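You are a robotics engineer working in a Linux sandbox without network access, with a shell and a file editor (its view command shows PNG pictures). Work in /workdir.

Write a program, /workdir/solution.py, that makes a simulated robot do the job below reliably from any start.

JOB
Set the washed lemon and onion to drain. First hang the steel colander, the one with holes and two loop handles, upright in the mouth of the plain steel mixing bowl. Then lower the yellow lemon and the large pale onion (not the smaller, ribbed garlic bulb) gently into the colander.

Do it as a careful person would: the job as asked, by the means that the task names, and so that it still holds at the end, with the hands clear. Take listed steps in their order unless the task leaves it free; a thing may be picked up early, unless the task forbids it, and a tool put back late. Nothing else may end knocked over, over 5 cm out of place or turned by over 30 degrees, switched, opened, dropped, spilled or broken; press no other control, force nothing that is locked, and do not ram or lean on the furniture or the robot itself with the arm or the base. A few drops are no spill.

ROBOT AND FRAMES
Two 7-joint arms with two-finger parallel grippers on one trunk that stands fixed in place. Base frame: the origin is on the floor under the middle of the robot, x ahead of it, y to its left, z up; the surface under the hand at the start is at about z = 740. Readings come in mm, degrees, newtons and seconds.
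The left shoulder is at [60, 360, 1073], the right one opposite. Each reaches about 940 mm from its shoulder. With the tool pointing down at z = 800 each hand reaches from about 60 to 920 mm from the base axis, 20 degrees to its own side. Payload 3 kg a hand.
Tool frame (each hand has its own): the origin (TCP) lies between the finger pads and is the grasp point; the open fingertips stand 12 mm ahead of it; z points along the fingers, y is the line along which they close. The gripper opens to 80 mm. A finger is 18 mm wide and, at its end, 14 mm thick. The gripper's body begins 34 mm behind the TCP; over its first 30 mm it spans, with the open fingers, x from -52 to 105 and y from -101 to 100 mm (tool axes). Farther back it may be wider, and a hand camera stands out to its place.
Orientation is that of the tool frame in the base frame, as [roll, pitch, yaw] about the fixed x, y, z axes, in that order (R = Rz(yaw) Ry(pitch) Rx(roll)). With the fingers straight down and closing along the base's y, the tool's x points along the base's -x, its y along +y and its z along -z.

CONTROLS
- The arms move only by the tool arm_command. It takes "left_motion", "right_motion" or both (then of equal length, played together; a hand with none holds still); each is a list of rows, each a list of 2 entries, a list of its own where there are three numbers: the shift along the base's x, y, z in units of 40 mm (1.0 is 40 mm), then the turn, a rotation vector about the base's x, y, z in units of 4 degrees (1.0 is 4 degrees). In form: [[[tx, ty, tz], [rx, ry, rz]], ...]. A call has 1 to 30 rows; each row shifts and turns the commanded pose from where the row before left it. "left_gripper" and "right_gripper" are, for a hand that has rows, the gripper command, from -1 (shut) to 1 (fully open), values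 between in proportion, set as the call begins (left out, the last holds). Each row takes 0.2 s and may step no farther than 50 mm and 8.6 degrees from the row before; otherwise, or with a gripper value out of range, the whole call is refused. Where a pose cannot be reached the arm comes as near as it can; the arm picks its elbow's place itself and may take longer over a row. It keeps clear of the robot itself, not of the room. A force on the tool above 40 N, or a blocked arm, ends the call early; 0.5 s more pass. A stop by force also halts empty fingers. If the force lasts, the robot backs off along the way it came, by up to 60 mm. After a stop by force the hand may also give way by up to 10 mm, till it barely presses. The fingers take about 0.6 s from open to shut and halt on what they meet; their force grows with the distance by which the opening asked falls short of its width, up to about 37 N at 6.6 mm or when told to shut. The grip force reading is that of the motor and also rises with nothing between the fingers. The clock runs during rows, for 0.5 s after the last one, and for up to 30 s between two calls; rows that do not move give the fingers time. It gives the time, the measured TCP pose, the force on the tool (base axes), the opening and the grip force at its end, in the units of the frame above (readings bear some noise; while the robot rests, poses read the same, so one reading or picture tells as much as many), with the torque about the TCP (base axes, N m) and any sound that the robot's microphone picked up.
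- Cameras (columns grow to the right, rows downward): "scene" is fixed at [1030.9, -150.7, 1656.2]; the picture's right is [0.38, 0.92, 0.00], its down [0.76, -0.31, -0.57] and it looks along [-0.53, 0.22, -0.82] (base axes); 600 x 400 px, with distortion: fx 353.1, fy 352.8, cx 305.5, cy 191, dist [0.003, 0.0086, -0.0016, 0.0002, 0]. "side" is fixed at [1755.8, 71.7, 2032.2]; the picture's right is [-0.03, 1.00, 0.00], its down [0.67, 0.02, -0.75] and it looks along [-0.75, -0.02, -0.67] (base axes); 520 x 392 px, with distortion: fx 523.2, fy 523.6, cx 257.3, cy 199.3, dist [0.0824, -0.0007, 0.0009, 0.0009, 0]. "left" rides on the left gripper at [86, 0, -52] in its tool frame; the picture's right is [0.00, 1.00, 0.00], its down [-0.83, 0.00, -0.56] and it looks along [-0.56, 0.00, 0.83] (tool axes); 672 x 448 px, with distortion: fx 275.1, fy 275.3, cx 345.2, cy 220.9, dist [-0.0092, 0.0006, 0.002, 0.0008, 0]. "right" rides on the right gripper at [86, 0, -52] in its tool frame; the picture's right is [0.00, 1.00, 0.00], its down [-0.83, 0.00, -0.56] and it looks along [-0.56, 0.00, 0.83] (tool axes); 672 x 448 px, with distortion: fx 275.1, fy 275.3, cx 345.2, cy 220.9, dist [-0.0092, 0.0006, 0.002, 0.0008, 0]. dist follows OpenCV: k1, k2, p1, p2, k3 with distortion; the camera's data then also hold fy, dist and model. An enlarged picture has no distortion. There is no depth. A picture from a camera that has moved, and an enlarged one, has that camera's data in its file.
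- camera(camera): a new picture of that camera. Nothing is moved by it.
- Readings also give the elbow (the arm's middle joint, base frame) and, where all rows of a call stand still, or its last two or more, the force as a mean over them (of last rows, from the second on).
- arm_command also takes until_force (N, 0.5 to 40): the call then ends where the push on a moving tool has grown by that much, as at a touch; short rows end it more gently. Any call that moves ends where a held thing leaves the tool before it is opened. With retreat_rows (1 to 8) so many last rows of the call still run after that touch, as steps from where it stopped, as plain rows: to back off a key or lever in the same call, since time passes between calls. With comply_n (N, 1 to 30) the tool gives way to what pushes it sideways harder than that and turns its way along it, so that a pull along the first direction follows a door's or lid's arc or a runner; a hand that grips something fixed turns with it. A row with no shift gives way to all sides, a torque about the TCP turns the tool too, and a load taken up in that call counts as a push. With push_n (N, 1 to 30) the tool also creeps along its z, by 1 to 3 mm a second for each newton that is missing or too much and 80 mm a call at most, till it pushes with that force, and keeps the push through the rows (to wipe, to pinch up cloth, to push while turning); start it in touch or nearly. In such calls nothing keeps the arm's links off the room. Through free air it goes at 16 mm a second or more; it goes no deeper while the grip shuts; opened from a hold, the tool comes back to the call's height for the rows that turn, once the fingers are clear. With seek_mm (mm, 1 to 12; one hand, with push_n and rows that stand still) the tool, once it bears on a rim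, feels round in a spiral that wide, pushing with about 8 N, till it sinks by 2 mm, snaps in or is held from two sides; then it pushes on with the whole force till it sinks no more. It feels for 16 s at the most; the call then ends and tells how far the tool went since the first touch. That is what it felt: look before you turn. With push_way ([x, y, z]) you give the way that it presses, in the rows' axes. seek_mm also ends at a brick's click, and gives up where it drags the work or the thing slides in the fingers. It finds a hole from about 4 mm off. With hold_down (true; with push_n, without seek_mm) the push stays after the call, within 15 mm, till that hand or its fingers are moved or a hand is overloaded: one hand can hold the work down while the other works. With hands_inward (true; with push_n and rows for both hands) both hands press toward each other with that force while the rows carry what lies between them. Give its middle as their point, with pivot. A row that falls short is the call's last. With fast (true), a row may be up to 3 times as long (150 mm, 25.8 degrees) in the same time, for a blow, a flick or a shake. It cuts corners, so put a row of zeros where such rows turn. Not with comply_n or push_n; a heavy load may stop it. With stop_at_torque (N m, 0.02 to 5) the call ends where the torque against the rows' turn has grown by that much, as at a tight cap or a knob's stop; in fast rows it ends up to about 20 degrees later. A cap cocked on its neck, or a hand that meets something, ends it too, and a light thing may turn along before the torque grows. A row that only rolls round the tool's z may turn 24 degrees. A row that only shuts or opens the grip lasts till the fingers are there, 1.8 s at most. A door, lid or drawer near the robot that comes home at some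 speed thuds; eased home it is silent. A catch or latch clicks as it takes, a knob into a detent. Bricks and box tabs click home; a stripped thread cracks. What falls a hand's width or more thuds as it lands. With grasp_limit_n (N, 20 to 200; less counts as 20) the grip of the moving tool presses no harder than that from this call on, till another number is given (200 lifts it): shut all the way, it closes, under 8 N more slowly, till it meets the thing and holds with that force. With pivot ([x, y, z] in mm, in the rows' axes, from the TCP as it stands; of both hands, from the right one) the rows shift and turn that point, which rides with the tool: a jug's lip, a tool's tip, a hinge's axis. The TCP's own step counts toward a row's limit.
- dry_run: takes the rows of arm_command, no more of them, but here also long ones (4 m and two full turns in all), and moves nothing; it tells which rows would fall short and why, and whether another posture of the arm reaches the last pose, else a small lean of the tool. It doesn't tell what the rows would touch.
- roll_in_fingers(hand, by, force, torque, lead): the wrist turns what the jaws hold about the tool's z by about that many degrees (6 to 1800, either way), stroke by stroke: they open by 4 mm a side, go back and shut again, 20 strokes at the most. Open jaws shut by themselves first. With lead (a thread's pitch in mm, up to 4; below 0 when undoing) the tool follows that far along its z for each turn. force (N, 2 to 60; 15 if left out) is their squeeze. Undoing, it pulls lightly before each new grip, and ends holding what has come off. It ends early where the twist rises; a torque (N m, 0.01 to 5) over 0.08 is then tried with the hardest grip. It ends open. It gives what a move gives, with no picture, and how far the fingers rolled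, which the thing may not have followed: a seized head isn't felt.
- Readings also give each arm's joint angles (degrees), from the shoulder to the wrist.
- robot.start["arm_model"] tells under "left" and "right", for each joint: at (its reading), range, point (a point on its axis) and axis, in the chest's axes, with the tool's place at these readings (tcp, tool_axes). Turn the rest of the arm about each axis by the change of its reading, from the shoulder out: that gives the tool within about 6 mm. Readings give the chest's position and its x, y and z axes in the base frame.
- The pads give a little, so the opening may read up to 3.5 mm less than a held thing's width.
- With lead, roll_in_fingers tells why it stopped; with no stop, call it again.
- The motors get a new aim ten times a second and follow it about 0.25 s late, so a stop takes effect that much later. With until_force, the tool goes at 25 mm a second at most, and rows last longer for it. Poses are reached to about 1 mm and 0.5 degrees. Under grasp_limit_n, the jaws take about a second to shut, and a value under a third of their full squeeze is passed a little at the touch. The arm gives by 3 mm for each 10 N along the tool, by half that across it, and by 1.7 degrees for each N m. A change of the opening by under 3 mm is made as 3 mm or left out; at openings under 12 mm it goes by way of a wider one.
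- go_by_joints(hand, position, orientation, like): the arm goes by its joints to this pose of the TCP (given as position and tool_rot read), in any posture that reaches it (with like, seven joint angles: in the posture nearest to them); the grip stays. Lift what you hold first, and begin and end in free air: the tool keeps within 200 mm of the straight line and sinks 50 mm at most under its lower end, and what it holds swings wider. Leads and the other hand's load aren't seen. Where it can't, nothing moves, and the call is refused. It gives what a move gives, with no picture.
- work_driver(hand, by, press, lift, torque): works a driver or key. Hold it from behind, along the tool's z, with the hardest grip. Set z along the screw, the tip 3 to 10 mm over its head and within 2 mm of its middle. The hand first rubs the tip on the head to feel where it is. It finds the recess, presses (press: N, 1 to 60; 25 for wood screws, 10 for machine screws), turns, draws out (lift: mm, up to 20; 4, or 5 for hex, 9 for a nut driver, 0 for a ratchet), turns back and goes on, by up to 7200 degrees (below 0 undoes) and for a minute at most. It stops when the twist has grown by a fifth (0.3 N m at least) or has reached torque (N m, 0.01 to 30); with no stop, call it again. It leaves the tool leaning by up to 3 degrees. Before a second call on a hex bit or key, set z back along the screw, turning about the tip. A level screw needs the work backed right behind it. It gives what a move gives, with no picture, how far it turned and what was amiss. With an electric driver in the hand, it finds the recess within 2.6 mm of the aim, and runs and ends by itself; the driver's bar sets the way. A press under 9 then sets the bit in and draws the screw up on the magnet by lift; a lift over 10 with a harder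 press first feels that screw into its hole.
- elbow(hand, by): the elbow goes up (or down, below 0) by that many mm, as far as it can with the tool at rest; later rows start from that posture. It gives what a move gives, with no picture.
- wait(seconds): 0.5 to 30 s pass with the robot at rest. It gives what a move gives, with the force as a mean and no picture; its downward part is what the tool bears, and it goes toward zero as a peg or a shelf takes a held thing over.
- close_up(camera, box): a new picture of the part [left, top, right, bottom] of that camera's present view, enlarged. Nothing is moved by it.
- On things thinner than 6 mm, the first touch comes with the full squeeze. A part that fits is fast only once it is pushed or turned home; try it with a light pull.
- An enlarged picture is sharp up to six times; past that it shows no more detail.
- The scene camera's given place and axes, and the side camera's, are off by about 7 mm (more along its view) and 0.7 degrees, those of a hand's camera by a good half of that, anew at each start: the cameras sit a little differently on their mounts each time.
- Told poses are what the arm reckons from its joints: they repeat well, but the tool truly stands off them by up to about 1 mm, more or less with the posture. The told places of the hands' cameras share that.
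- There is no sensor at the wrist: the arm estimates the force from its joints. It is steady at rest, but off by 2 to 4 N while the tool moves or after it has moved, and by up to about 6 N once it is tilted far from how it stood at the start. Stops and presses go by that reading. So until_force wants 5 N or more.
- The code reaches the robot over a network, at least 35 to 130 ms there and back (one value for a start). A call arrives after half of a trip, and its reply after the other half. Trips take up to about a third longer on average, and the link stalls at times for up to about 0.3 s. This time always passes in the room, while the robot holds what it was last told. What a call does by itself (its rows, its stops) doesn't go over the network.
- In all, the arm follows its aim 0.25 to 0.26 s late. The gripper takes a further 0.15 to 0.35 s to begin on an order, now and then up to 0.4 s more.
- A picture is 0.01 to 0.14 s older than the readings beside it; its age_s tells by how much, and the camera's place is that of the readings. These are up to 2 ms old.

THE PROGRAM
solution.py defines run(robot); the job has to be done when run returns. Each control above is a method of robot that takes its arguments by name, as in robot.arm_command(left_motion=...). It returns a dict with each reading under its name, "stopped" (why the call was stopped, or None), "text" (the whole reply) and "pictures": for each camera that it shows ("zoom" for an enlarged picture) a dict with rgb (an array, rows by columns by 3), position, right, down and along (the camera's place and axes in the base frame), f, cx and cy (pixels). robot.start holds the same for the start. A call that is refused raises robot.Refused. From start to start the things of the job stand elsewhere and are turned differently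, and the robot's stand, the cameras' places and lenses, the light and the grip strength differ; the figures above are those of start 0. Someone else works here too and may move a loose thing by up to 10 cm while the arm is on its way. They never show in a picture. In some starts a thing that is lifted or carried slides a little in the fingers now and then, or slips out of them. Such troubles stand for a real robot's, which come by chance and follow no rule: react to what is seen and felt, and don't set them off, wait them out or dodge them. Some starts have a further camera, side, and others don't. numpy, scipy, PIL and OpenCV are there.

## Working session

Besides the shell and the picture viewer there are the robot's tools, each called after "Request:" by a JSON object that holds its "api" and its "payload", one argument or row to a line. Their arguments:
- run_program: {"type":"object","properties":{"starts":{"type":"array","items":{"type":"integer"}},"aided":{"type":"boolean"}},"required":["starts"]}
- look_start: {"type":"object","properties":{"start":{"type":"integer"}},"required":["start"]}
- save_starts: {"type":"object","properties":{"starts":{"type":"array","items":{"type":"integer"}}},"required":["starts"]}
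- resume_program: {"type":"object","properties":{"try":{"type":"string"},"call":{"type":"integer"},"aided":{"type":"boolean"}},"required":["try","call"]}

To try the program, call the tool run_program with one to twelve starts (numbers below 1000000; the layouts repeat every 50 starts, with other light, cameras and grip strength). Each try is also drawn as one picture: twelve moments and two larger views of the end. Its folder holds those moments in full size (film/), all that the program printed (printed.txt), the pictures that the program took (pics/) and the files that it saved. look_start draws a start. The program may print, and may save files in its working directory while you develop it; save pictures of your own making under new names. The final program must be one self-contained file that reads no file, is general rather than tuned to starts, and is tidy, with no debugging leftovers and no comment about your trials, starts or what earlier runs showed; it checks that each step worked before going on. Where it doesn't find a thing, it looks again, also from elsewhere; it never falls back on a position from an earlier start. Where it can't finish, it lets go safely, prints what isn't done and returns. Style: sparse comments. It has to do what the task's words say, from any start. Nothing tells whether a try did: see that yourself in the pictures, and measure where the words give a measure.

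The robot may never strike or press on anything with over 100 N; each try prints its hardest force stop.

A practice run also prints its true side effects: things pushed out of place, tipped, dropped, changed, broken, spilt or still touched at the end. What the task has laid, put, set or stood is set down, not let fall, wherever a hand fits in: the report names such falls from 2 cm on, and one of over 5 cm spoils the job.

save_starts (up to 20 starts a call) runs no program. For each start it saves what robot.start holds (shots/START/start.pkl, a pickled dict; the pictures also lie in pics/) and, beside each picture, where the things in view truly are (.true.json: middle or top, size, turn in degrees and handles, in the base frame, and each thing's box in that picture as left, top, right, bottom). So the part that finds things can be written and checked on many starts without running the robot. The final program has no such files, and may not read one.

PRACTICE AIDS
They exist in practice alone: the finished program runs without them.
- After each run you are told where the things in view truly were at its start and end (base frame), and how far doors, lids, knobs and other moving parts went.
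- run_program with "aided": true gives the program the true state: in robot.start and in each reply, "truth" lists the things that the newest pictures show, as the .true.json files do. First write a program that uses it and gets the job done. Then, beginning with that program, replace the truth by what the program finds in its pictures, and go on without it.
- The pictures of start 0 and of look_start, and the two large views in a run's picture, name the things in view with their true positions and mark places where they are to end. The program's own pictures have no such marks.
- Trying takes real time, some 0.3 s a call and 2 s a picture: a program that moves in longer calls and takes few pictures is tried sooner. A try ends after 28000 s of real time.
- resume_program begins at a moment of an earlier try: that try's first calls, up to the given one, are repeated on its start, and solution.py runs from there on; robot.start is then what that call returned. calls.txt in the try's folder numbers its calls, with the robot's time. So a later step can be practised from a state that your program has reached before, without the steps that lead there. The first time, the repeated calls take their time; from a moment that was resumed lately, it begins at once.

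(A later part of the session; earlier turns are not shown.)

```bash
cd /workdir && ls && cat build.sh && wc -l src/* && cat runs/043_start254/dev.txt | head -150
```

```text
build.sh
dev
old
pics
runs
shots
solution.py
src
start0
view
#!/bin/bash
# build.sh [dev]
cd /workdir
python3 - "$@" <<'PY'
import glob,sys
s='\n\n\n'.join(open(f).read().strip('\n') for f in sorted(glob.glob('src/*.py')))+'\n'
if 'dev' in sys.argv: s+=open('dev/spy.py').read()+''.join(a+'\n' for a in sys.argv[2:])
open('solution.py','w').write(s); compile(s,'solution.py','exec'); print(len(s.splitlines()),'lines')
PY
  200 src/1_head.py
  340 src/2_vision.py
  159 src/3_hand.py
  187 src/4_plan.py
  280 src/5_job.py
 1166 total
  10.2 survey bowl [ 498.2 -226.8  859.4] s0.90 tilt0.0 yaw-0 | err [-5.8 -2.8  9.9] yaw-81 T0
  10.2 survey lemon [ 864.6 -184.3  768.2] s0.91 tilt0.0 yaw61 | err [ 4.6 -0.3  0.2] yaw-1 T0
  10.2 survey colander [517.7 188.4 858.7] s0.93 tilt0.0 yaw0 | err [ -2.3 -11.6   7.4] yaw-90 T0
  10.2 survey onion [ 709.5 -181.5  769. ] s1.00 tilt0.0 yaw-0 | err [-1.5 -2.5  0. ] yaw-69 T0
  10.2 examine bowl [ 498.2 -226.8  859.4] pic 4
  23.1   calib True [-0.3 -0.1  0.1] [-10.9   0.6   7.7]
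  23.1   holes False 0.0057
  23.1   -> bowl [ 504.  -225.2  849.9] s1.00 tilt0.0 yaw-0 | err [-0.  -1.2  0.4] yaw-81 T0 0.5s
  23.1 examine colander [517.7 188.4 858.7] pic 7
  40.3   calib True [ 0.2 -0.4 -0.1] [-2.6  7.7  7.8]
  40.3   holes True 0.0661
  40.3   -> colander [519.7 199.6 851.6] s1.00 tilt0.0 yaw90 | err [-0.3 -0.4  0.3] yaw0 T0 0.5s
  40.3 check ['colander', 'onion', 'lemon'] col[520.0, 200.0, 796.0]t0 bow[504.0, -224.0, 795.0]t0 lem[860.0, -184.0, 768.0]t0 oni[711.0, -179.0, 779.0]t0
  40.3 plans 30 0.4s left c-831 [617.7 199.6 840.1] yaw-90 lean[ 0. 12.]
  40.3 plans 21 0.4s right c-818 [604.5 150.6 840.1] yaw60 lean[ 6.  10.4]
  40.3 approach left colander [617.7 199.6 840.1] yaw-90 lean[ 0. 12.] pic 10
  43.5     fit colander [520.4 200.3 851.6] s0.96 tilt0.0 yaw90 | err [0.4 0.3 0.3] yaw0 T0
  48.9     fit colander [514.5 196.2 851.6] s0.26 tilt0.0 yaw90 | err [27.5 70.2  0.3] yaw-0 T0
  48.9   -> None
  51.3 examine colander [519.7 199.6 851.6] pic 12
  57.7   holes True 0.0587
  57.7   -> colander [486.  125.5 851.6] s1.00 tilt0.0 yaw90 | err [-1.  -0.5  0.3] yaw0 T0 0.3s
  57.7 check ['colander', 'onion', 'lemon'] col[487.0, 126.0, 796.0]t0 bow[504.0, -224.0, 795.0]t0 lem[860.0, -184.0, 768.0]t0 oni[711.0, -179.0, 779.0]t0
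  57.7 plans 29 0.4s left c-832 [584.  125.5 840.1] yaw-90 lean[-0. 12.]
  57.7 plans 28 0.4s right c-838 [584.  125.5 840.1] yaw90 lean[-0. 12.]
  60.6 approach right colander [584.  125.5 840.1] yaw90 lean[-0. 12.] pic 14
  65.1     fit colander [488.  124.9 851.6] s1.00 tilt0.0 yaw90 | err [ 1.  -1.1  0.3] yaw-0 T0
  70.5     fit colander [487.7 124.9 851.7] s1.00 tilt0.0 yaw90 | err [ 0.7 -1.1  0.4] yaw-0 T0
  72.9     fit colander [488.1 120.9 851.8] s0.77 tilt0.0 yaw90 | err [ 1.1 -5.1  0.5] yaw0 T0
  72.9   -> [ 0.  98.2  9.1]
  75.0 take True 2.7 call 50 force 33.1 [-0.8, 0.6, 2.5] [31.1, 52.2, 14.1, 73.1, -3.8, 64.9, -47.3]
  82.5   EMULATED SLIP colander [585.7, 124.9, 993.0] 0.0
  82.5   move failed right [585.7 124.9 993. ] goal [ 602.4 -225.2 1022. ] 2.5
  84.0 PUT BACK False
  84.0 release right [585.7 124.9 993. ] 0.0 [ 487.7  125.1 1004.5] call 56
  84.0   truth col[502.0, 125.0, 796.0]t0 bow[504.0, -224.0, 795.0]t0 lem[860.0, -184.0, 768.0]t0 oni[711.0, -179.0, 779.0]t0
  87.8 examine bowl [ 504.  -225.2  849.9] pic 18
  94.6   holes False 0.0062
  94.6   -> bowl [ 503.9 -225.   849.7] s1.00 tilt0.0 yaw-0 | err [-0.1 -1.   0.2] yaw-81 T0 0.3s
  94.6 examine colander [487.7 125.1 851.5] pic 20
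 103.7   holes True 0.0629
 103.7   -> colander [501.7 124.4 851.6] s1.00 tilt0.0 yaw90 | err [-0.3 -0.6  0.3] yaw-0 T0 0.3s
 103.7 check ['colander', 'onion', 'lemon'] col[502.0, 125.0, 796.0]t0 bow[504.0, -224.0, 795.0]t0 lem[860.0, -184.0, 768.0]t0 oni[711.0, -179.0, 779.0]t0
 103.7 plans 29 0.5s left c-832 [599.7 124.4 840.2] yaw-90 lean[-0. 12.]
 103.7 plans 28 0.5s right c-835 [599.7 124.4 840.2] yaw90 lean[-0. 12.]
 106.7 approach right colander [599.7 124.4 840.2] yaw90 lean[-0. 12.] pic 22
 111.2     fit colander [502.7 124.3 851.7] s1.00 tilt0.0 yaw90 | err [ 0.7 -0.7  0.4] yaw-0 T0
 115.9     fit colander [502.9 124.3 851.8] s1.00 tilt0.0 yaw90 | err [ 0.9 -0.7  0.5] yaw-0 T0
 118.3     fit colander [503.5 119.6 851.9] s0.81 tilt0.0 yaw90 | err [ 1.5 -5.4  0.6] yaw0 T0
 118.3   -> [ 0.  98.2  9.1]
 120.6 take True 2.7 call 81 force 32.5 [2.1, 1.3, 2.7] [35.3, 54.0, 7.1, 68.3, 2.1, 67.1, -51.3]
 128.8 review right [ 604.  -225.  1023.5] 2.7 pic 25 load colander [ 505.6 -225.4 1030.9] s1.00 tilt2.4 yaw90 | err [-2.4 -0.4  2.6] yaw0 T3
 128.8 in_place True 0.1s
 128.8   -> True
 135.5 review right [ 602.  -224.8  895.7] 2.7 pic 26 load colander [ 503.6 -224.4  902.9] s1.00 tilt2.5 yaw90 | err [-2.4 -0.4  1.6] yaw-0 T3
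 139.9   -> True
 144.0 release right [ 602.5 -225.   865.9] 2.7 [ 504.1 -224.6  873.1] call 92
 144.0   truth col[507.0, -224.0, 816.0]t3 bow[504.0, -224.0, 795.0]t0 lem[860.0, -184.0, 768.0]t0 oni[711.0, -179.0, 779.0]t0
 147.8 examine colander [ 504.1 -224.6  873.1] pic 29
 160.0   holes True 0.0371
 160.0   -> colander [ 499.8 -225.2  862.8] s1.00 tilt4.4 yaw90 | err [-4.2 -1.2 -0.5] yaw-0 T4 1.0s
 160.0 check ['onion', 'lemon'] col[504.0, -224.0, 808.0]t4 bow[504.0, -224.0, 795.0]t0 lem[860.0, -184.0, 768.0]t0 oni[711.0, -179.0, 779.0]t0
 160.0 examine onion [ 709.5 -181.5  769. ] pic 31
 167.8   -> onion [ 710.6 -180.4  769.1] s1.00 tilt0.0 yaw0 | err [-0.4 -1.4  0.1] yaw-69 T0 0.2s
 167.8 plans 375 9.2s left c24 [ 710.6 -177.3  773.2] yaw-90 lean[-36.   0.]
 167.8 plans 348 9.2s right c20 [ 711.1 -177.6  772.6] yaw80 lean[-37.4   6.6]
 167.8 approach right onion [ 711.1 -177.6  772.6] yaw80 lean[-37.4   6.6] pic 33
 183.4     fit onion [ 711.5 -179.5  769.1] s1.00 tilt0.0 yaw-0 | err [ 0.5 -0.5  0.1] yaw-69 T0
 186.9     fit onion [ 711.4 -179.4  769.1] s1.00 tilt0.0 yaw0 | err [ 0.4 -0.4  0.1] yaw-69 T0
 189.9     fit onion [ 711.5 -179.7  769. ] s1.00 tilt0.0 yaw0 | err [ 0.5 -0.7  0. ] yaw-69 T0
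 189.9   -> [ 0.  -0.   4.5]
 192.0 take True 72.5 call 116 force 26.2 [-0.9, 0.4, 0.1] [27.5, 60.6, -5.6, 69.0, -26.8, 75.4, -43.4]
 195.0 plans 10 0.2s right c818 [ 482.4 -211.8  811. ] yaw39 lean[ 6.6 10. ]
 200.0 review right [ 483.  -210.7  942. ] 72.1 pic 36 load onion [ 482.2 -210.2  937.6] s1.00 tilt35.6 yaw-43 | err [3.2 2.8 4.6] yaw-59 T36
 200.0 in_place True 0.1s
 200.0   -> True
 204.8 review right [ 483.3 -210.6  842.2] 72.1 pic 37 load onion [ 482.5 -210.1  837.8] s1.00 tilt35.7 yaw-43 | err [3.5 2.9 4.8] yaw-59 T36
 209.2   -> True
 213.7 release right [ 483.4 -210.3  809.9] 72.1 [ 482.6 -209.8  805.5] call 126
 213.7   truth col[504.0, -224.0, 808.0]t4 bow[504.0, -224.0, 795.0]t0 lem[860.0, -184.0, 768.0]t0 oni[479.0, -213.0, 811.0]t36
 214.7   STOP 128 right [483.7, -210.3, 811.3] 80.0 stopped in row 2 (right hand): the force on the tool passed its limit at 40 N (the readings are from after the
 216.5 examine colander [ 499.8 -225.2  862.8] pic 40
 227.6   holes True 0.0281
 227.6   -> colander [ 499.5 -225.   863. ] s1.00 tilt4.1 yaw90 | err [-4.5 -1.  -0.3] yaw-0 T4 0.8s
 227.6 check ['lemon'] col[504.0, -224.0, 808.0]t4 bow[504.0, -224.0, 795.0]t0 lem[860.0, -184.0, 768.0]t0 oni[485.0, -204.0, 809.0]t18
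 227.6   inside onion [ 487.1 -201.8  800.4] s1.00 tilt0.0 yaw0 | err [2.1 2.2 1.4] yaw-13 T18
 227.6 examine lemon [ 864.6 -184.3  768.2] pic 42
 235.2   -> lemon [ 861.8 -182.1  768.4] s0.94 tilt0.1 yaw57 | err [1.8 1.9 0.4] yaw-5 T0 0.3s
 235.2 plans 107 0.3s right c6 [ 861.4 -182.5  770.3] yaw50 lean[11.5 -9.6]
 235.2 approach right lemon [ 861.4 -182.5  770.3] yaw50 lean[11.5 -9.6] pic 44
 240.1     fit lemon [ 861.8 -181.8  768.6] s0.86 tilt0.2 yaw60 | err [1.8 2.2 0.6] yaw-2 T0
 243.6     fit lemon [ 861.8 -182.   768.8] s0.77 tilt0.2 yaw60 | err [1.8 2.  0.8] yaw-2 T0
 246.7     fit lemon [ 861.5 -182.5  768.7] s0.84 tilt0.1 yaw58 | err [1.5 1.5 0.7] yaw-4 T0
 246.7   -> [0. 0. 2.]
 249.1 take True 53.8 call 150 force 19.0 [1.6, -1.3, 1.4] [7.9, 71.6, 6.2, 51.8, 4.9, 45.4, -43.9]
 252.1 plans 10 0.4s right c823 [ 519.2 -259.3  820.2] yaw161 lean[-20.1 -16.4]
 259.6 review right [ 519.  -259.3  940.1] 53.7 pic 47 load lemon [ 519.5 -260.   938.3] s0.94 tilt39.2 yaw177 | err [-2.5 -1.  -1.7] yaw-4 T39
 259.6 in_place True 0.1s
 259.6   -> True
 264.0 review right [ 519.5 -259.1  850.4] 53.7 pic 48 load lemon [ 520.  -259.8  848.6] s0.94 tilt39.3 yaw177 | err [-2.  -0.8 -2.4] yaw-4 T39
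 268.4   -> True
 272.9 release right [ 519.5 -259.4  816.7] 53.7 [ 520.  -260.1  814.9] call 161
 272.9   truth col[504.0, -224.0, 808.0]t4 bow[504.0, -224.0, 795.0]t0 lem[522.0, -259.0, 817.0]t39 oni[485.0, -204.0, 809.0]t18
 276.4 examine colander [ 499.5 -225.   863. ] pic 51
 291.2   holes True 0.0294
 291.2   -> colander [ 499.6 -224.5  863.3] s1.00 tilt4.2 yaw90 | err [-3.4 -0.5 -0. ] yaw-0 T4 0.9s
 291.2 check [] col[503.0, -224.0, 808.0]t4 bow[504.0, -224.0, 795.0]t0 lem[521.0, -258.0, 802.0]t37 oni[485.0, -203.0, 809.0]t18
 291.2   inside onion [ 486.9 -200.7  802.2] s0.97 tilt0.0 yaw-0 | err [1.9 2.3 3.2] yaw-14 T18
 291.2   inside lemon [ 520.3 -259.4  803.7] s1.00 tilt0.0 yaw1 | err [-0.7 -1.4  1.7] yaw-9 T37
 294.7 END 172 calls 53 pics col[503.0, -224.0, 808.0]t4 bow[504.0, -224.0, 795.0]t0 lem[521.0, -258.0, 802.0]t37 oni[485.0, -203.0, 809.0]t18
```

```bash
cd /workdir && cat src/1_head.py src/2_*.py
```

```text
"""Hang the colander in the mixing bowl, then lower the lemon and the onion into it.

Lengths are in mm and angles in degrees, in the base frame unless said otherwise.
A pose is a pair of position and rotation matrix.
"""
from dataclasses import dataclass, field, replace
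from functools import cached_property
from itertools import chain, islice, product

import cv2
import numpy as np
from scipy.optimize import least_squares
from scipy.spatial.transform import Rotation

TABLE = 740.0
UP = np.array([0.0, 0.0, 1.0])
DOWN = np.diag([-1.0, 1.0, -1.0])
ORIGIN = (np.zeros(3), np.eye(3))

# How high a thing's reference point is over the table that it stands on.
HEIGHTS = {"colander": 111.5, "bowl": 109.5, "lemon": 28.2, "onion": 29.0}
# Vessels, as (radius, height over the rim). The lip is the inner edge of the rim's flange.
LIPS = {"colander": (101.3, -2.1), "bowl": (107.7, -3.3)}
WALLS = {"colander": np.array([(0, -92.5), (46, -92.5), (54, -89.5), (65, -80.5), (74.5, -70), (82, -59.5),
                               (89, -45), (94, -29.5), (97, -16.5), (99.5, -2.5), (104.5, -1)]),
         "bowl": np.array([(78, -80), (93, -60), (102, -40), (107, -20), (112.5, -1)])}
WALL_SLOPE = 12.0
HANDLE = np.array([(104, -30), (116, -29), (127, -26), (132, -19), (132, -6),
                   (132, 6), (132, 19), (127, 26), (116, 29), (104, 30)])
NESTED_RISE = 13.5
HANG_DIP = 2.5
MOST_TILT = 9.0
# Fruit: half axes, and the least and most yellowness, redness and brightness against the table top.
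FRUITS = {"lemon": np.array([40.0, 29.0, 27.5]), "onion": np.array([36.8, 36.8, 32.0])}
HUES = {"lemon": ((0.6, 0.03, -0.9), (3.0, 0.42, 1.0)), "onion": ((0.17, 0.02, -0.75), (0.55, 0.18, 1.0))}
# The least and most opening that shows a thing is held, and the squeeze in N.
GRIPS = {"colander": (1.2, 12, 200), "lemon": (42, 72, 20), "onion": (60, 78.5, 28)}
# How far back from a grip the hand stops for another look.
STAGES = {"colander": (130, 36, 0), "lemon": (120, 55, 0), "onion": (120, 55, 0)}
# Where the left camera stands and what it looks at in a search, with heights over the table. The right one mirrors it.
LOOKOUTS = [((500, 220, 520), (560, 220, 0)), ((630, 190, 450), (780, 190, 0)),
            ((480, 480, 460), (600, 620, 0)), ((420, 300, 400), (600, 0, 0))]
TRIES = 6
# A fruit this far from the shoulders is drawn nearer by this much, while the hand straightens up by this angle.
FAR_OUT, TUG_WAY, TUG_ANGLE = 930.0, 50.0, 15.0

# How far a fit may shift and turn a thing, along and about x, y and z.
STANDING = np.array([50, 50, 0.5, 0.1, 0.1, 0.1])
ROUGH = np.array([50, 50, 4, 0.5, 0.5, 0.1])
LOOSE = np.array([30, 30, 10, 12, 12, 0.1])
PINCHED = np.array([5, 2, 5, 20, 15, 0.2])
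LYING = np.array([30, 30, 0.5, 0.5, 0.5, 60])
CRADLED = np.array([30, 30, 4, 0.5, 0.5, 60])
GRIPPED = np.array([10, 2, 10, 1, 20, 10])

# The hand behind its fingers, as x, y and z ranges in the tool frame.
HAND_BOXES = [((-19, 19), (-95, 95), (-44, -34)), ((-20, 20), (-102, 102), (-111, -43)),
              ((-27, 27), (-50, 50), (-111, -50)), ((-52, -27), (-16, 16), (-88, -48)),
              ((72, 106), (-13, 13), (-80, -46))]
WRIST_BOX = ((-46, 46), (-46, 46), (-260, -105))
WRIST_RANGE = (235.0, 719.0)
WRIST_TURN = 140.0
CAMERA_MOUNT = np.array([86.0, 0.0, -52.0])
OPEN_PADS = np.array([(0.8, 44.8, 1.6), (0.8, -44.8, 1.6)])


class Unfinished(Exception):
    """A step can't be done."""


def unit(v):
    return v / np.linalg.norm(v, axis=-1, keepdims=True)


def turn(axis, angle):
    return Rotation.from_euler(axis, angle, degrees=True).as_matrix()


def spin(vector):
    return Rotation.from_rotvec(vector, degrees=True).as_matrix()


def spin_of(matrix):
    return Rotation.from_matrix(matrix).as_rotvec(degrees=True)


def heading(angle):
    a = np.radians(angle)
    return np.stack([np.cos(a), np.sin(a), 0 * a], -1)


def bearing(v):
    return np.degrees(np.arctan2(v[1], v[0]))


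def wrap(angle, period=360.0):
    return (angle + period / 2) % period - period / 2


def flat(v):
    return np.hypot(v[..., 0], v[..., 1])


def swing(axis):
    """The shortest rotation vector that takes the vertical to this axis."""
    about = np.cross(UP, axis)
    sine = np.linalg.norm(about)
    return about / max(sine, 1e-9) * np.degrees(np.arctan2(sine, axis[2]))


def angle_between(rotation, other):
    return np.linalg.norm(spin_of(rotation @ other.T))


def alike(pose, other, distance, angle):
    return np.linalg.norm(pose[0] - other[0]) < distance and angle_between(pose[1], other[1]) < angle


def corners(box, pose):
    return pose[0] + np.array(list(product(*box))) @ pose[1].T


def finger_boxes(opening):
    inner = opening / 2
    finger = [((-9, 9), (inner, inner + 14), (-6, 12)), ((-10, 10), (inner + 6, inner + 20), (-22, -6)),
              ((-10, 10), (inner + 12, inner + 26), (-34, -20))]
    return np.array(finger + [(x, (-y[1], -y[0]), z) for x, y, z in finger], float)


def hand_boxes(opening):
    return np.vstack([HAND_BOXES, finger_boxes(opening)])


@dataclass
class Thing:
    """A vessel by the middle of its rim, or a fruit by its middle.

    The colander's handles and the lemon's long axis lie along the frame's x.
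    The score tells how much of its outline a fit found, from 0 to 1.
    """
    kind: str
    centre: np.ndarray
    frame: np.ndarray = field(default_factory=lambda: np.eye(3))
    score: float = 0.0

    @property
    def tilt(self):
        return np.linalg.norm(swing(self.frame[:, 2]))

    @property
    def rise(self):
        return self.centre[2] - TABLE - HEIGHTS[self.kind]

    @property
    def shape(self):
        """The matrix that stretches a unit ball into the fruit."""
        return self.frame * FRUITS[self.kind] @ self.frame.T

    def distance(self, other):
        return np.linalg.norm(self.centre - other.centre)

    def place(self, points):
        return self.centre + points @ self.frame.T

    def ring(self, radius, height, angles):
        return self.place(radius * heading(angles) + height * UP)

    def outline(self, eye, angles):
        """Points on a vessel's lip, or on the edge of a fruit as seen from the eye."""
        if self.kind in LIPS:
            return self.ring(*LIPS[self.kind], angles)
        eye = np.linalg.solve(self.shape, eye - self.centre)
        square = max(eye @ eye, 1.1)
        circle = heading(angles) @ spin(swing(unit(eye))).T * np.sqrt(1 - 1 / square) + eye / square
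        return self.centre + circle @ self.shape

    def carried(self, begin, end):
        """Where the thing is once a frame fixed to it has gone from one pose to the other."""
        rotation = end[1] @ begin[1].T
        return replace(self, centre=end[0] + rotation @ (self.centre - begin[0]), frame=rotation @ self.frame)

    def nudged(self, change, pivot=None):
        """Shifted and turned by six numbers, in the pivot's axes or about its own middle."""
        origin, axes = pivot or (self.centre, np.eye(3))
        return self.carried((origin, axes), (origin + axes @ change[:3], axes @ spin(change[3:])))

    def surface(self):
        if self.kind in FRUITS:
            circle = heading(np.arange(0, 360, 15.0))
            ball = np.vstack([np.cos(a) * circle + np.sin(a) * UP for a in np.radians(range(-75, 76, 25))])
            return self.place(ball * (FRUITS[self.kind] + [3, 0, 2]))
        points = [self.ring(radius + 2, height + 1, np.arange(0, 360, 4.0)) for radius, height in WALLS[self.kind]]
        if self.kind == "colander":
            loop = np.c_[HANDLE, np.zeros(len(HANDLE))]
            points.append(self.place(np.vstack([loop, -loop])))
        return np.vstack(points)


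def standing(kind, place):
    return Thing(kind, np.array([place[0], place[1], TABLE + HEIGHTS[kind]]))
def sample(image, pixels):
    rows = pixels.reshape(-1, pixels.shape[-2], 2).astype(np.float32)
    values = cv2.remap(image, rows[..., 0], rows[..., 1], cv2.INTER_LINEAR, borderMode=cv2.BORDER_REPLICATE)
    return values.reshape(pixels.shape[:-1] + image.shape[2:])


def blur(image, sigma):
    return cv2.GaussianBlur(image, (0, 0), sigma)


def soften(misses, scale):
    """Residuals under which a least-squares fit pays little heed to outliers."""
    return scale * np.sign(misses) * np.sqrt(np.log1p((misses / scale) ** 2))


def peaks(scores, count, spacing):
    """(row, column) of the highest local maxima."""
    tops = np.argwhere((scores > 0) & (scores == cv2.dilate(scores, np.ones((spacing, spacing), np.uint8))))
    return tops[np.argsort(-scores[tuple(tops.T)])[:count]]


def plane_grid(centre, frame, reach, pitch):
    ticks = np.arange(-reach, reach + pitch / 2, pitch)
    return centre + np.stack(np.meshgrid(ticks, ticks), -1) @ frame[:, :2].T


@dataclass
class Camera:
    """What is learnt about a hand's camera.

    That is its place in the tool frame, its turn on the mount, the hues in which it sees the table top,
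    and the brightest that each pixel has been while the fingers were open.
    """
    mount: np.ndarray = field(default_factory=CAMERA_MOUNT.copy)
    twist: np.ndarray = field(default_factory=lambda: np.eye(3))
    white: np.ndarray | None = None
    brightest: np.ndarray | float = 0.0
    calibrated: bool = False


class View:
    """A picture from a hand's camera, with the fingers masked out."""

    def __init__(self, picture, camera, pose, opening):
        self.camera, self.pose = camera, pose
        self.rgb = np.asarray(picture["rgb"], np.float32)
        self.told_axes = np.array([picture["right"], picture["down"], picture["along"]], float)
        self.focal, self.middle = picture["f"], np.array([picture["cx"], picture["cy"]])
        self.dist = np.array(picture.get("dist", [0.0] * 4)[:4])
        self.grey = blur(self.rgb.mean(2), 0.6) + 25
        self.mask = np.zeros(self.grey.shape, np.float32)
        self.mask[2:-2, 2:-2] = 1
        if opening > 79:
            camera.brightest = np.maximum(camera.brightest, self.rgb.max(2))
        for box in finger_boxes(opening):
            self.hide(corners(box + [-2, 2], pose))

    @property
    def position(self):
        return self.pose[0] + self.pose[1] @ self.camera.mount

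    @property
    def axes(self):
        return self.camera.twist @ self.told_axes

    def project(self, points):
        local = (points - self.position) @ self.axes.T
        plane = np.clip(local[..., :2] / np.maximum(local[..., 2:], 1e-3), -3, 3)
        k1, k2, p1, p2 = self.dist
        square = (plane ** 2).sum(-1, keepdims=True)
        plane = plane * (1 + k1 * square + k2 * square ** 2 + 2 * plane @ [[p2], [p1]]) + square * [p2, p1]
        return self.middle + self.focal * plane

    def hide(self, points):
        cv2.fillConvexPoly(self.mask, cv2.convexHull(self.project(points).astype(np.int32)), 0)
        return self

    def shows(self, pixels):
        return sample(self.mask, pixels) > 0.99

    @cached_property
    def hues(self):
        """Yellowness, redness and brightness as logarithms, against the bare table top."""
        red, green, blue = cv2.split(np.log(blur(self.rgb, 0.8) + 10))
        hues = np.dstack([(red + green) / 2 - blue, red - green, green])
        if self.camera.white is None:
            pixels = self.project(plane_grid(np.array([660, self.position[1], TABLE]), np.eye(3), 240, 8))
            table = sample(hues, pixels)[self.shows(pixels)]
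            self.camera.white = np.median(table[table[:, 0] <= np.percentile(table[:, 0], 35)], 0)
        return hues - self.camera.white


def find_pads(view):
    """The pixels of the two open finger pads, which alone stay dark in all views, or None."""
    brightest = blur(view.camera.brightest, 0.7)
    found = []
    for left, top in view.project(view.pose[0] + OPEN_PADS @ view.pose[1].T).astype(int) - 80:
        patch = brightest[top:top + 160, left:left + 160]
        dark = (patch < 1.65 * cv2.boxFilter(patch, -1, (25, 41)).min()).astype(np.uint8)
        _, _, stats, middles = cv2.connectedComponentsWithStats(cv2.morphologyEx(dark, cv2.MORPH_OPEN, np.ones((7, 7))))
        found += [middle + (left, top) for (_, _, width, height, area), middle in zip(stats[1:], middles[1:])
                  if 58 < height < 92 and 0.62 < width / height < 0.95 and 0.44 < area / height ** 2 < 0.66][:1]
    return np.array(found) if len(found) == 2 else None


def find_edges(view, thing, reach):
    """Edges within reach of the thing's expected outline.

    Gives their angles round the outline, their pixels and normals, and the share of the outline in view.
    Offsets along the normals count in pixels, or in mm where those are the larger.
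    """
    angles = np.arange(0, 360, 3.0)
    before, pixels, after = (view.project(thing.outline(view.position, angles + step)) for step in (-1, 0, 1))
    along = unit(after - before + 1e-9)
    normals = along[:, ::-1] * [-1, 1]
    sizes = np.clip(view.focal / ((thing.outline(view.position, angles) - view.position) @ view.axes[2]), 1, 4)[:, None]
    offsets = np.arange(-reach - 1, reach + 1.1, 0.5)
    lines = pixels[:, None] + offsets[:, None] * (normals * sizes)[:, None]
    if thing.kind in LIPS:
        grey = np.median([sample(view.grey, lines + step * along[:, None]) for step in (-4, -2, 0, 2, 4)], 0)
        contrast = np.maximum(grey[:, 4:] - grey[:, :-4], 0) / grey.mean(1, keepdims=True)
    else:
        hues = np.mean([sample(view.hues, lines + step * (along * sizes)[:, None]) for step in (-1.5, 0, 1.5)], 0)
        hues = np.minimum(hues, 0.6) * [2, 2, 0.7]
        contrast = np.linalg.norm(hues[:, 4:] - hues[:, :-4], axis=-1)
    offsets = offsets[2:-2]
    best = (np.sqrt(contrast) * np.exp(-(offsets / reach) ** 2 / 2)).argmax(1)
    shown = view.shows(lines).all(1)
    found = shown & (contrast[np.arange(len(best)), best] > 0.1)
    pixels = pixels + offsets[best, None] * normals * sizes
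    return angles[found], pixels[found], (normals / sizes)[found], shown.mean()


def fruit_coloured(view, fruit, pixels):
    hues, (least, most) = sample(view.hues, pixels), HUES[fruit.kind]
    hand_shadow = 0.7 * (np.linalg.norm(view.position - fruit.centre) < 180)
    return ((hues + [0, 0, hand_shadow] > least) & (hues < most)).all(-1)


def edge_misses(views, edges, thing):
    return np.concatenate([((view.project(thing.outline(view.position, angles)) - pixels) * normals).sum(1)
                           for view, (angles, pixels, normals, _) in zip(views, edges)])


def fit(views, guess, freedom, pivot=None, change=(0, 0, 0, 0, 0, 0)):
    """Fit a thing's outline to the views, setting out from the guess as nudged by change."""
    def misses(change):
        return np.r_[soften(edge_misses(views, edges, guess.nudged(change, pivot)), reach / 4) / 3, change / freedom]

    change = np.array(change, float)
    for reach in (12, 8, 5, 4) if guess.kind in LIPS else (8, 6, 4, 4):
        edges = [find_edges(view, guess.nudged(change, pivot), reach) for view in views]
        change = least_squares(misses, change, max_nfev=6).x
    thing = guess.nudged(change, pivot)
    edges = [find_edges(view, thing, 5) for view in views]
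    matched = abs(edge_misses(views, edges, thing)) < (1.4 if thing.kind in LIPS else 2.0)
    thing.score = matched.sum() / 120 / max(sum(edge[3] for edge in edges), 0.2)
    if thing.kind in FRUITS:
        pixels = views[0].project(thing.place(plane_grid(*ORIGIN, 0.5, 0.1) * FRUITS[thing.kind]))
        shown = views[0].shows(pixels)
        coloured = fruit_coloured(views[0], thing, pixels) & shown
        thing.score *= min(1.0, coloured.sum() / max(0.8 * shown.sum(), 20))
    return thing


def best_of(things):
    return max(things, key=lambda thing: thing.score)


def rim_places(view, guess, reach):
    """The likeliest places for a rim like the guess, in its plane and within reach of it."""
    radius = LIPS[guess.kind][0]
    grid = plane_grid(guess.centre, guess.frame, reach + 120, 2.0)
    spokes = plane_grid(*ORIGIN, 120, 2.0) / radius
    ring = np.exp(-((flat(spokes) - 1) / 0.025) ** 2)
    ring /= ring.sum()
    pixels = view.project(grid)
    slopes, mask = np.gradient(blur(np.log(sample(view.grey, pixels)), 0.8))[::-1], view.shows(pixels) * 1.0
    weight = mask / (np.hypot(*slopes) + 0.05)
    votes = sum(cv2.filter2D(slopes[i] * weight, -1, ring * spokes[..., i]) for i in (0, 1))
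    scores = (votes / (cv2.filter2D(mask, -1, ring) + 0.25))[60:-60, 60:-60]
    return [replace(guess, centre=grid[row + 60, column + 60]) for row, column in peaks(scores, 4, 15)]


def is_steel(view, vessel):
    pixels = view.project(np.vstack([vessel.ring(radius, 0, np.arange(0, 360, 6.0)) for radius in (70, 80, 90)]))
    inside = sample(view.hues, pixels)[view.shows(pixels)]
    return len(inside) > 0 and np.median(abs(inside[:, :2]).sum(1)) < 0.28


def has_holes(view, vessel):
    floor = plane_grid(vessel.place(-92 * UP), vessel.frame, 20, 1.0)
    shade = np.log(sample(view.grey, view.project(floor)))
    return np.std(shade - blur(shade, 3)) > 0.012


def with_handles(views, colander):
    """The colander, turned about its axis to where the wire handles are seen."""
    steps = np.linspace(0.7, len(HANDLE) - 1.7, 30)
    wire = np.stack([np.interp(steps, range(len(HANDLE)), column) for column in HANDLE.T], -1)
    normals = unit(np.gradient(wire, axis=0))[:, ::-1] * [-1, 1]
    strips = np.dstack([wire[:, None] + np.arange(-4, 5)[:, None] * normals[:, None], np.full((30, 9), -2.0)])
    points = colander.place(np.array([strips @ turn("z", angle).T for angle in range(0, 360, 2)]))
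    scores = 0
    for view in views:
        pixels = view.project(points)
        colours = np.log(sample(view.rgb, pixels) + 25)
        bends = 2 * colours[:, :, 2:-2] - colours[:, :, :-4] - colours[:, :, 4:]
        ridges = np.log(np.linalg.norm(bends, axis=-1).max(2) + 0.02)
        scores = scores + (np.minimum(ridges - np.median(ridges), 1.5) * view.shows(pixels).all(2)).sum(1)
    return replace(colander, frame=colander.frame @ turn("z", 2 * (scores[:90] + scores[90:]).argmax()))


def spot_fruit(view, guess, reach, freedom):
    """The fruit of the guess's kind that best fits the view, about level with the guess and within reach of it."""
    grid = plane_grid(guess.centre, np.eye(3), reach + 60, 2.0)
    pixels = view.project(grid)
    coloured = (fruit_coloured(view, guess, pixels) & view.shows(pixels)) * 1.0
    radius = FRUITS[guess.kind].mean() / 2
    scores = (blur(coloured, 0.6 * radius) - blur(coloured, radius) - 0.08)[30:-30, 30:-30]
    fits = [fit([view], Thing(guess.kind, grid[row + 30, column + 30], turn("z", angle)), freedom)
            for row, column in peaks(scores, 5, 15) for angle in ((0, 60, 120) if guess.kind == "lemon" else (0,))]
    return best_of(fits + [replace(guess, score=0.0)])


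def sightings(view, guess, reach):
    """What looks like the guess and stands on the table within reach of it, the likeliest first."""
    if guess.kind in FRUITS:
        things = [spot_fruit(view, guess, reach, LYING)]
    else:
        things = [fit([view], place, ROUGH) for place in rim_places(view, guess, reach)]
        things = [replace(thing, score=thing.score * is_steel(view, thing) * (1 - abs(thing.rise) / 100)
                          * (1 if has_holes(view, thing) == (guess.kind == "colander") else 0.75)) for thing in things]
    return sorted((thing for thing in things if thing.score > 0.5), key=lambda thing: -thing.score)


def likeliest(view, lead, reach):
    """What comes nearest to the lead's look within reach of it, or None."""
    if lead.kind in FRUITS:
        things = sightings(view, standing(lead.kind, lead.centre), reach)
    else:
        things = [fit([view], place, ROUGH) for place in rim_places(view, replace(lead, frame=np.eye(3)), reach)]
    return best_of(things) if things else None


def calibrate(views, guess):
    """Fit the camera's mount to its open pads and to a standing vessel as seen in differently turned views."""
    view, camera = views[0], views[0].camera
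    rims = [best_of(fit([each], place, ROUGH) for place in [guess, *rim_places(each, guess, 30)]) for each in views]
    edges = [find_edges(each, rim, 4) for each, rim in zip(views, rims)]
    pads = find_pads(view)

    def misses(values):
        camera.twist, camera.mount = spin(values[:3]), CAMERA_MOUNT + values[3:6]
        rim_misses = edge_misses(views, edges, standing(guess.kind, guess.centre[:2] + values[6:]))
        pad_misses = [] if pads is None else view.project(view.pose[0] + OPEN_PADS @ view.pose[1].T) - pads
        return np.r_[soften(rim_misses, 2) / 4, 2 * np.ravel(pad_misses), values[:3] / 0.5, values[3:6] / 4]

    if min(rim.score for rim in rims) > 0.8:
        camera.calibrated = (misses(least_squares(misses, np.zeros(8)).x) ** 2).sum() < 100
        if not camera.calibrated:
            misses(np.zeros(8))


def recognise(views, guess, in_bowl):
    """The thing as fitted to several views, or None if they don't bear the guess out."""
    if guess.kind in FRUITS:
        fruit = fit(views, guess, CRADLED)
        if abs(fruit.rise) < 8:
            fruit = fit(views, guess, LYING)
        return fruit if fruit.score > 0.65 and -8 < fruit.rise < 30 else None
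    colander = guess.kind == "colander"
    vessel = fit(views, standing(guess.kind, guess.centre), STANDING)
    if colander and vessel.score < 0.85:
        vessel = best_of([vessel] + [fit(views, guess, LOOSE, change=np.r_[0, 0, 0, tilt * heading(angle)])
                                     for tilt, angle in product((4, 12, 24), range(0, 360, 60))])
    # Fruit in the colander tints its steel.
    steel = in_bowl or is_steel(views[0], vessel)
    if vessel.score < 0.7 or vessel.rise < -6 or not steel or has_holes(views[0], vessel) != colander:
        return None
    return with_handles(views, vessel) if colander else vessel


def fruit_in(views, colander, kinds):
    guesses = [Thing(kind, colander.centre - 60 * UP) for kind in kinds]
    found = [best_of(spot_fruit(view, guess, 70, CRADLED) for view in views[:2]) for guess in guesses]
    return [fruit for fruit in found if fruit.score > 0.65 and flat(fruit.centre - colander.centre) < 75]


def slid(view, load, pose, felt):
    """The load anew if it is seen to have slid in the fingers, or None. A slide that was felt needs less proof."""
    if load.kind in FRUITS:
        found = fit([view], load, GRIPPED, pose)
        return found if found.score > 0.6 and found.distance(load) > 8 else None
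    found = fit([view], load, PINCHED, pose)
    if found.score < 0.85:
        found = best_of([found] + [fit([view], load, PINCHED, pose, (0, 0, 0, sag, roll, 0))
                                   for sag, roll in product(range(-27, 28, 9), (-12, 0, 12))])
    return found if found.score > (0.5 if felt else 0.7) and 5 < angle_between(found.frame, load.frame) < 40 else None


def refits(view, vessel):
    return [fit([view], vessel, STANDING, change=np.r_[8 * heading(angle), 0, 0, 0]) for angle in range(0, 360, 60)]


def in_place(view, vessel):
    found = best_of(refits(view, vessel))
    return found.score > 0.6 and found.distance(vessel) < (8 if vessel.kind == "bowl" else 4)


def drift(own, side, vessel, high):
    """How far the vessel has moved over the table, or None if it isn't seen.

    The view from the side finds it anywhere, but roughly. The carrying hand's own is exact while it is high up.
    """
    fits = refits(side, vessel) + [fit([side], place, STANDING) for place in rim_places(side, vessel, 130)]
    # The bowl's lip shows under the colander's, so a fit elsewhere has to be clearly the better one.
    rough = max(fits, key=lambda found: found.score - 0.15 * (found.distance(vessel) > 12))
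    exact = best_of(refits(own, rough if rough.score > 0.65 else vessel))
    if exact.score > 0.85 and (high or rough.score <= 0.65):
        found, tolerance = exact, 4 if high else 12
    elif rough.score > 0.65:
        found, tolerance = rough, 12
    else:
        return None
    return (found.centre - vessel.centre) * [1, 1, 0] * (found.distance(vessel) > tolerance)


def find_clutter(views, fruit):
    """The tops of the columns round the fruit through which no view sees the bare table top."""
    feet = plane_grid(np.r_[fruit.centre[:2], TABLE], np.eye(3), 150, 10).reshape(-1, 3)
    feet = feet[flat(feet - fruit.centre) > 55]
    points = feet + np.arange(5, 130, 10)[:, None, None] * UP
    filled = np.ones(points.shape[:2], bool)
    for view in views:
        pixels = view.project(points)
        yellow, red, bright = np.moveaxis(sample(view.hues, pixels), -1, 0)
        filled &= ~(view.shows(pixels) & (abs(yellow) + abs(red) < 0.07) & (bright > -0.6))
    heights = 10 * filled.cumprod(0).sum(0)
    return (feet + heights[:, None] * UP)[heights > 0]
```

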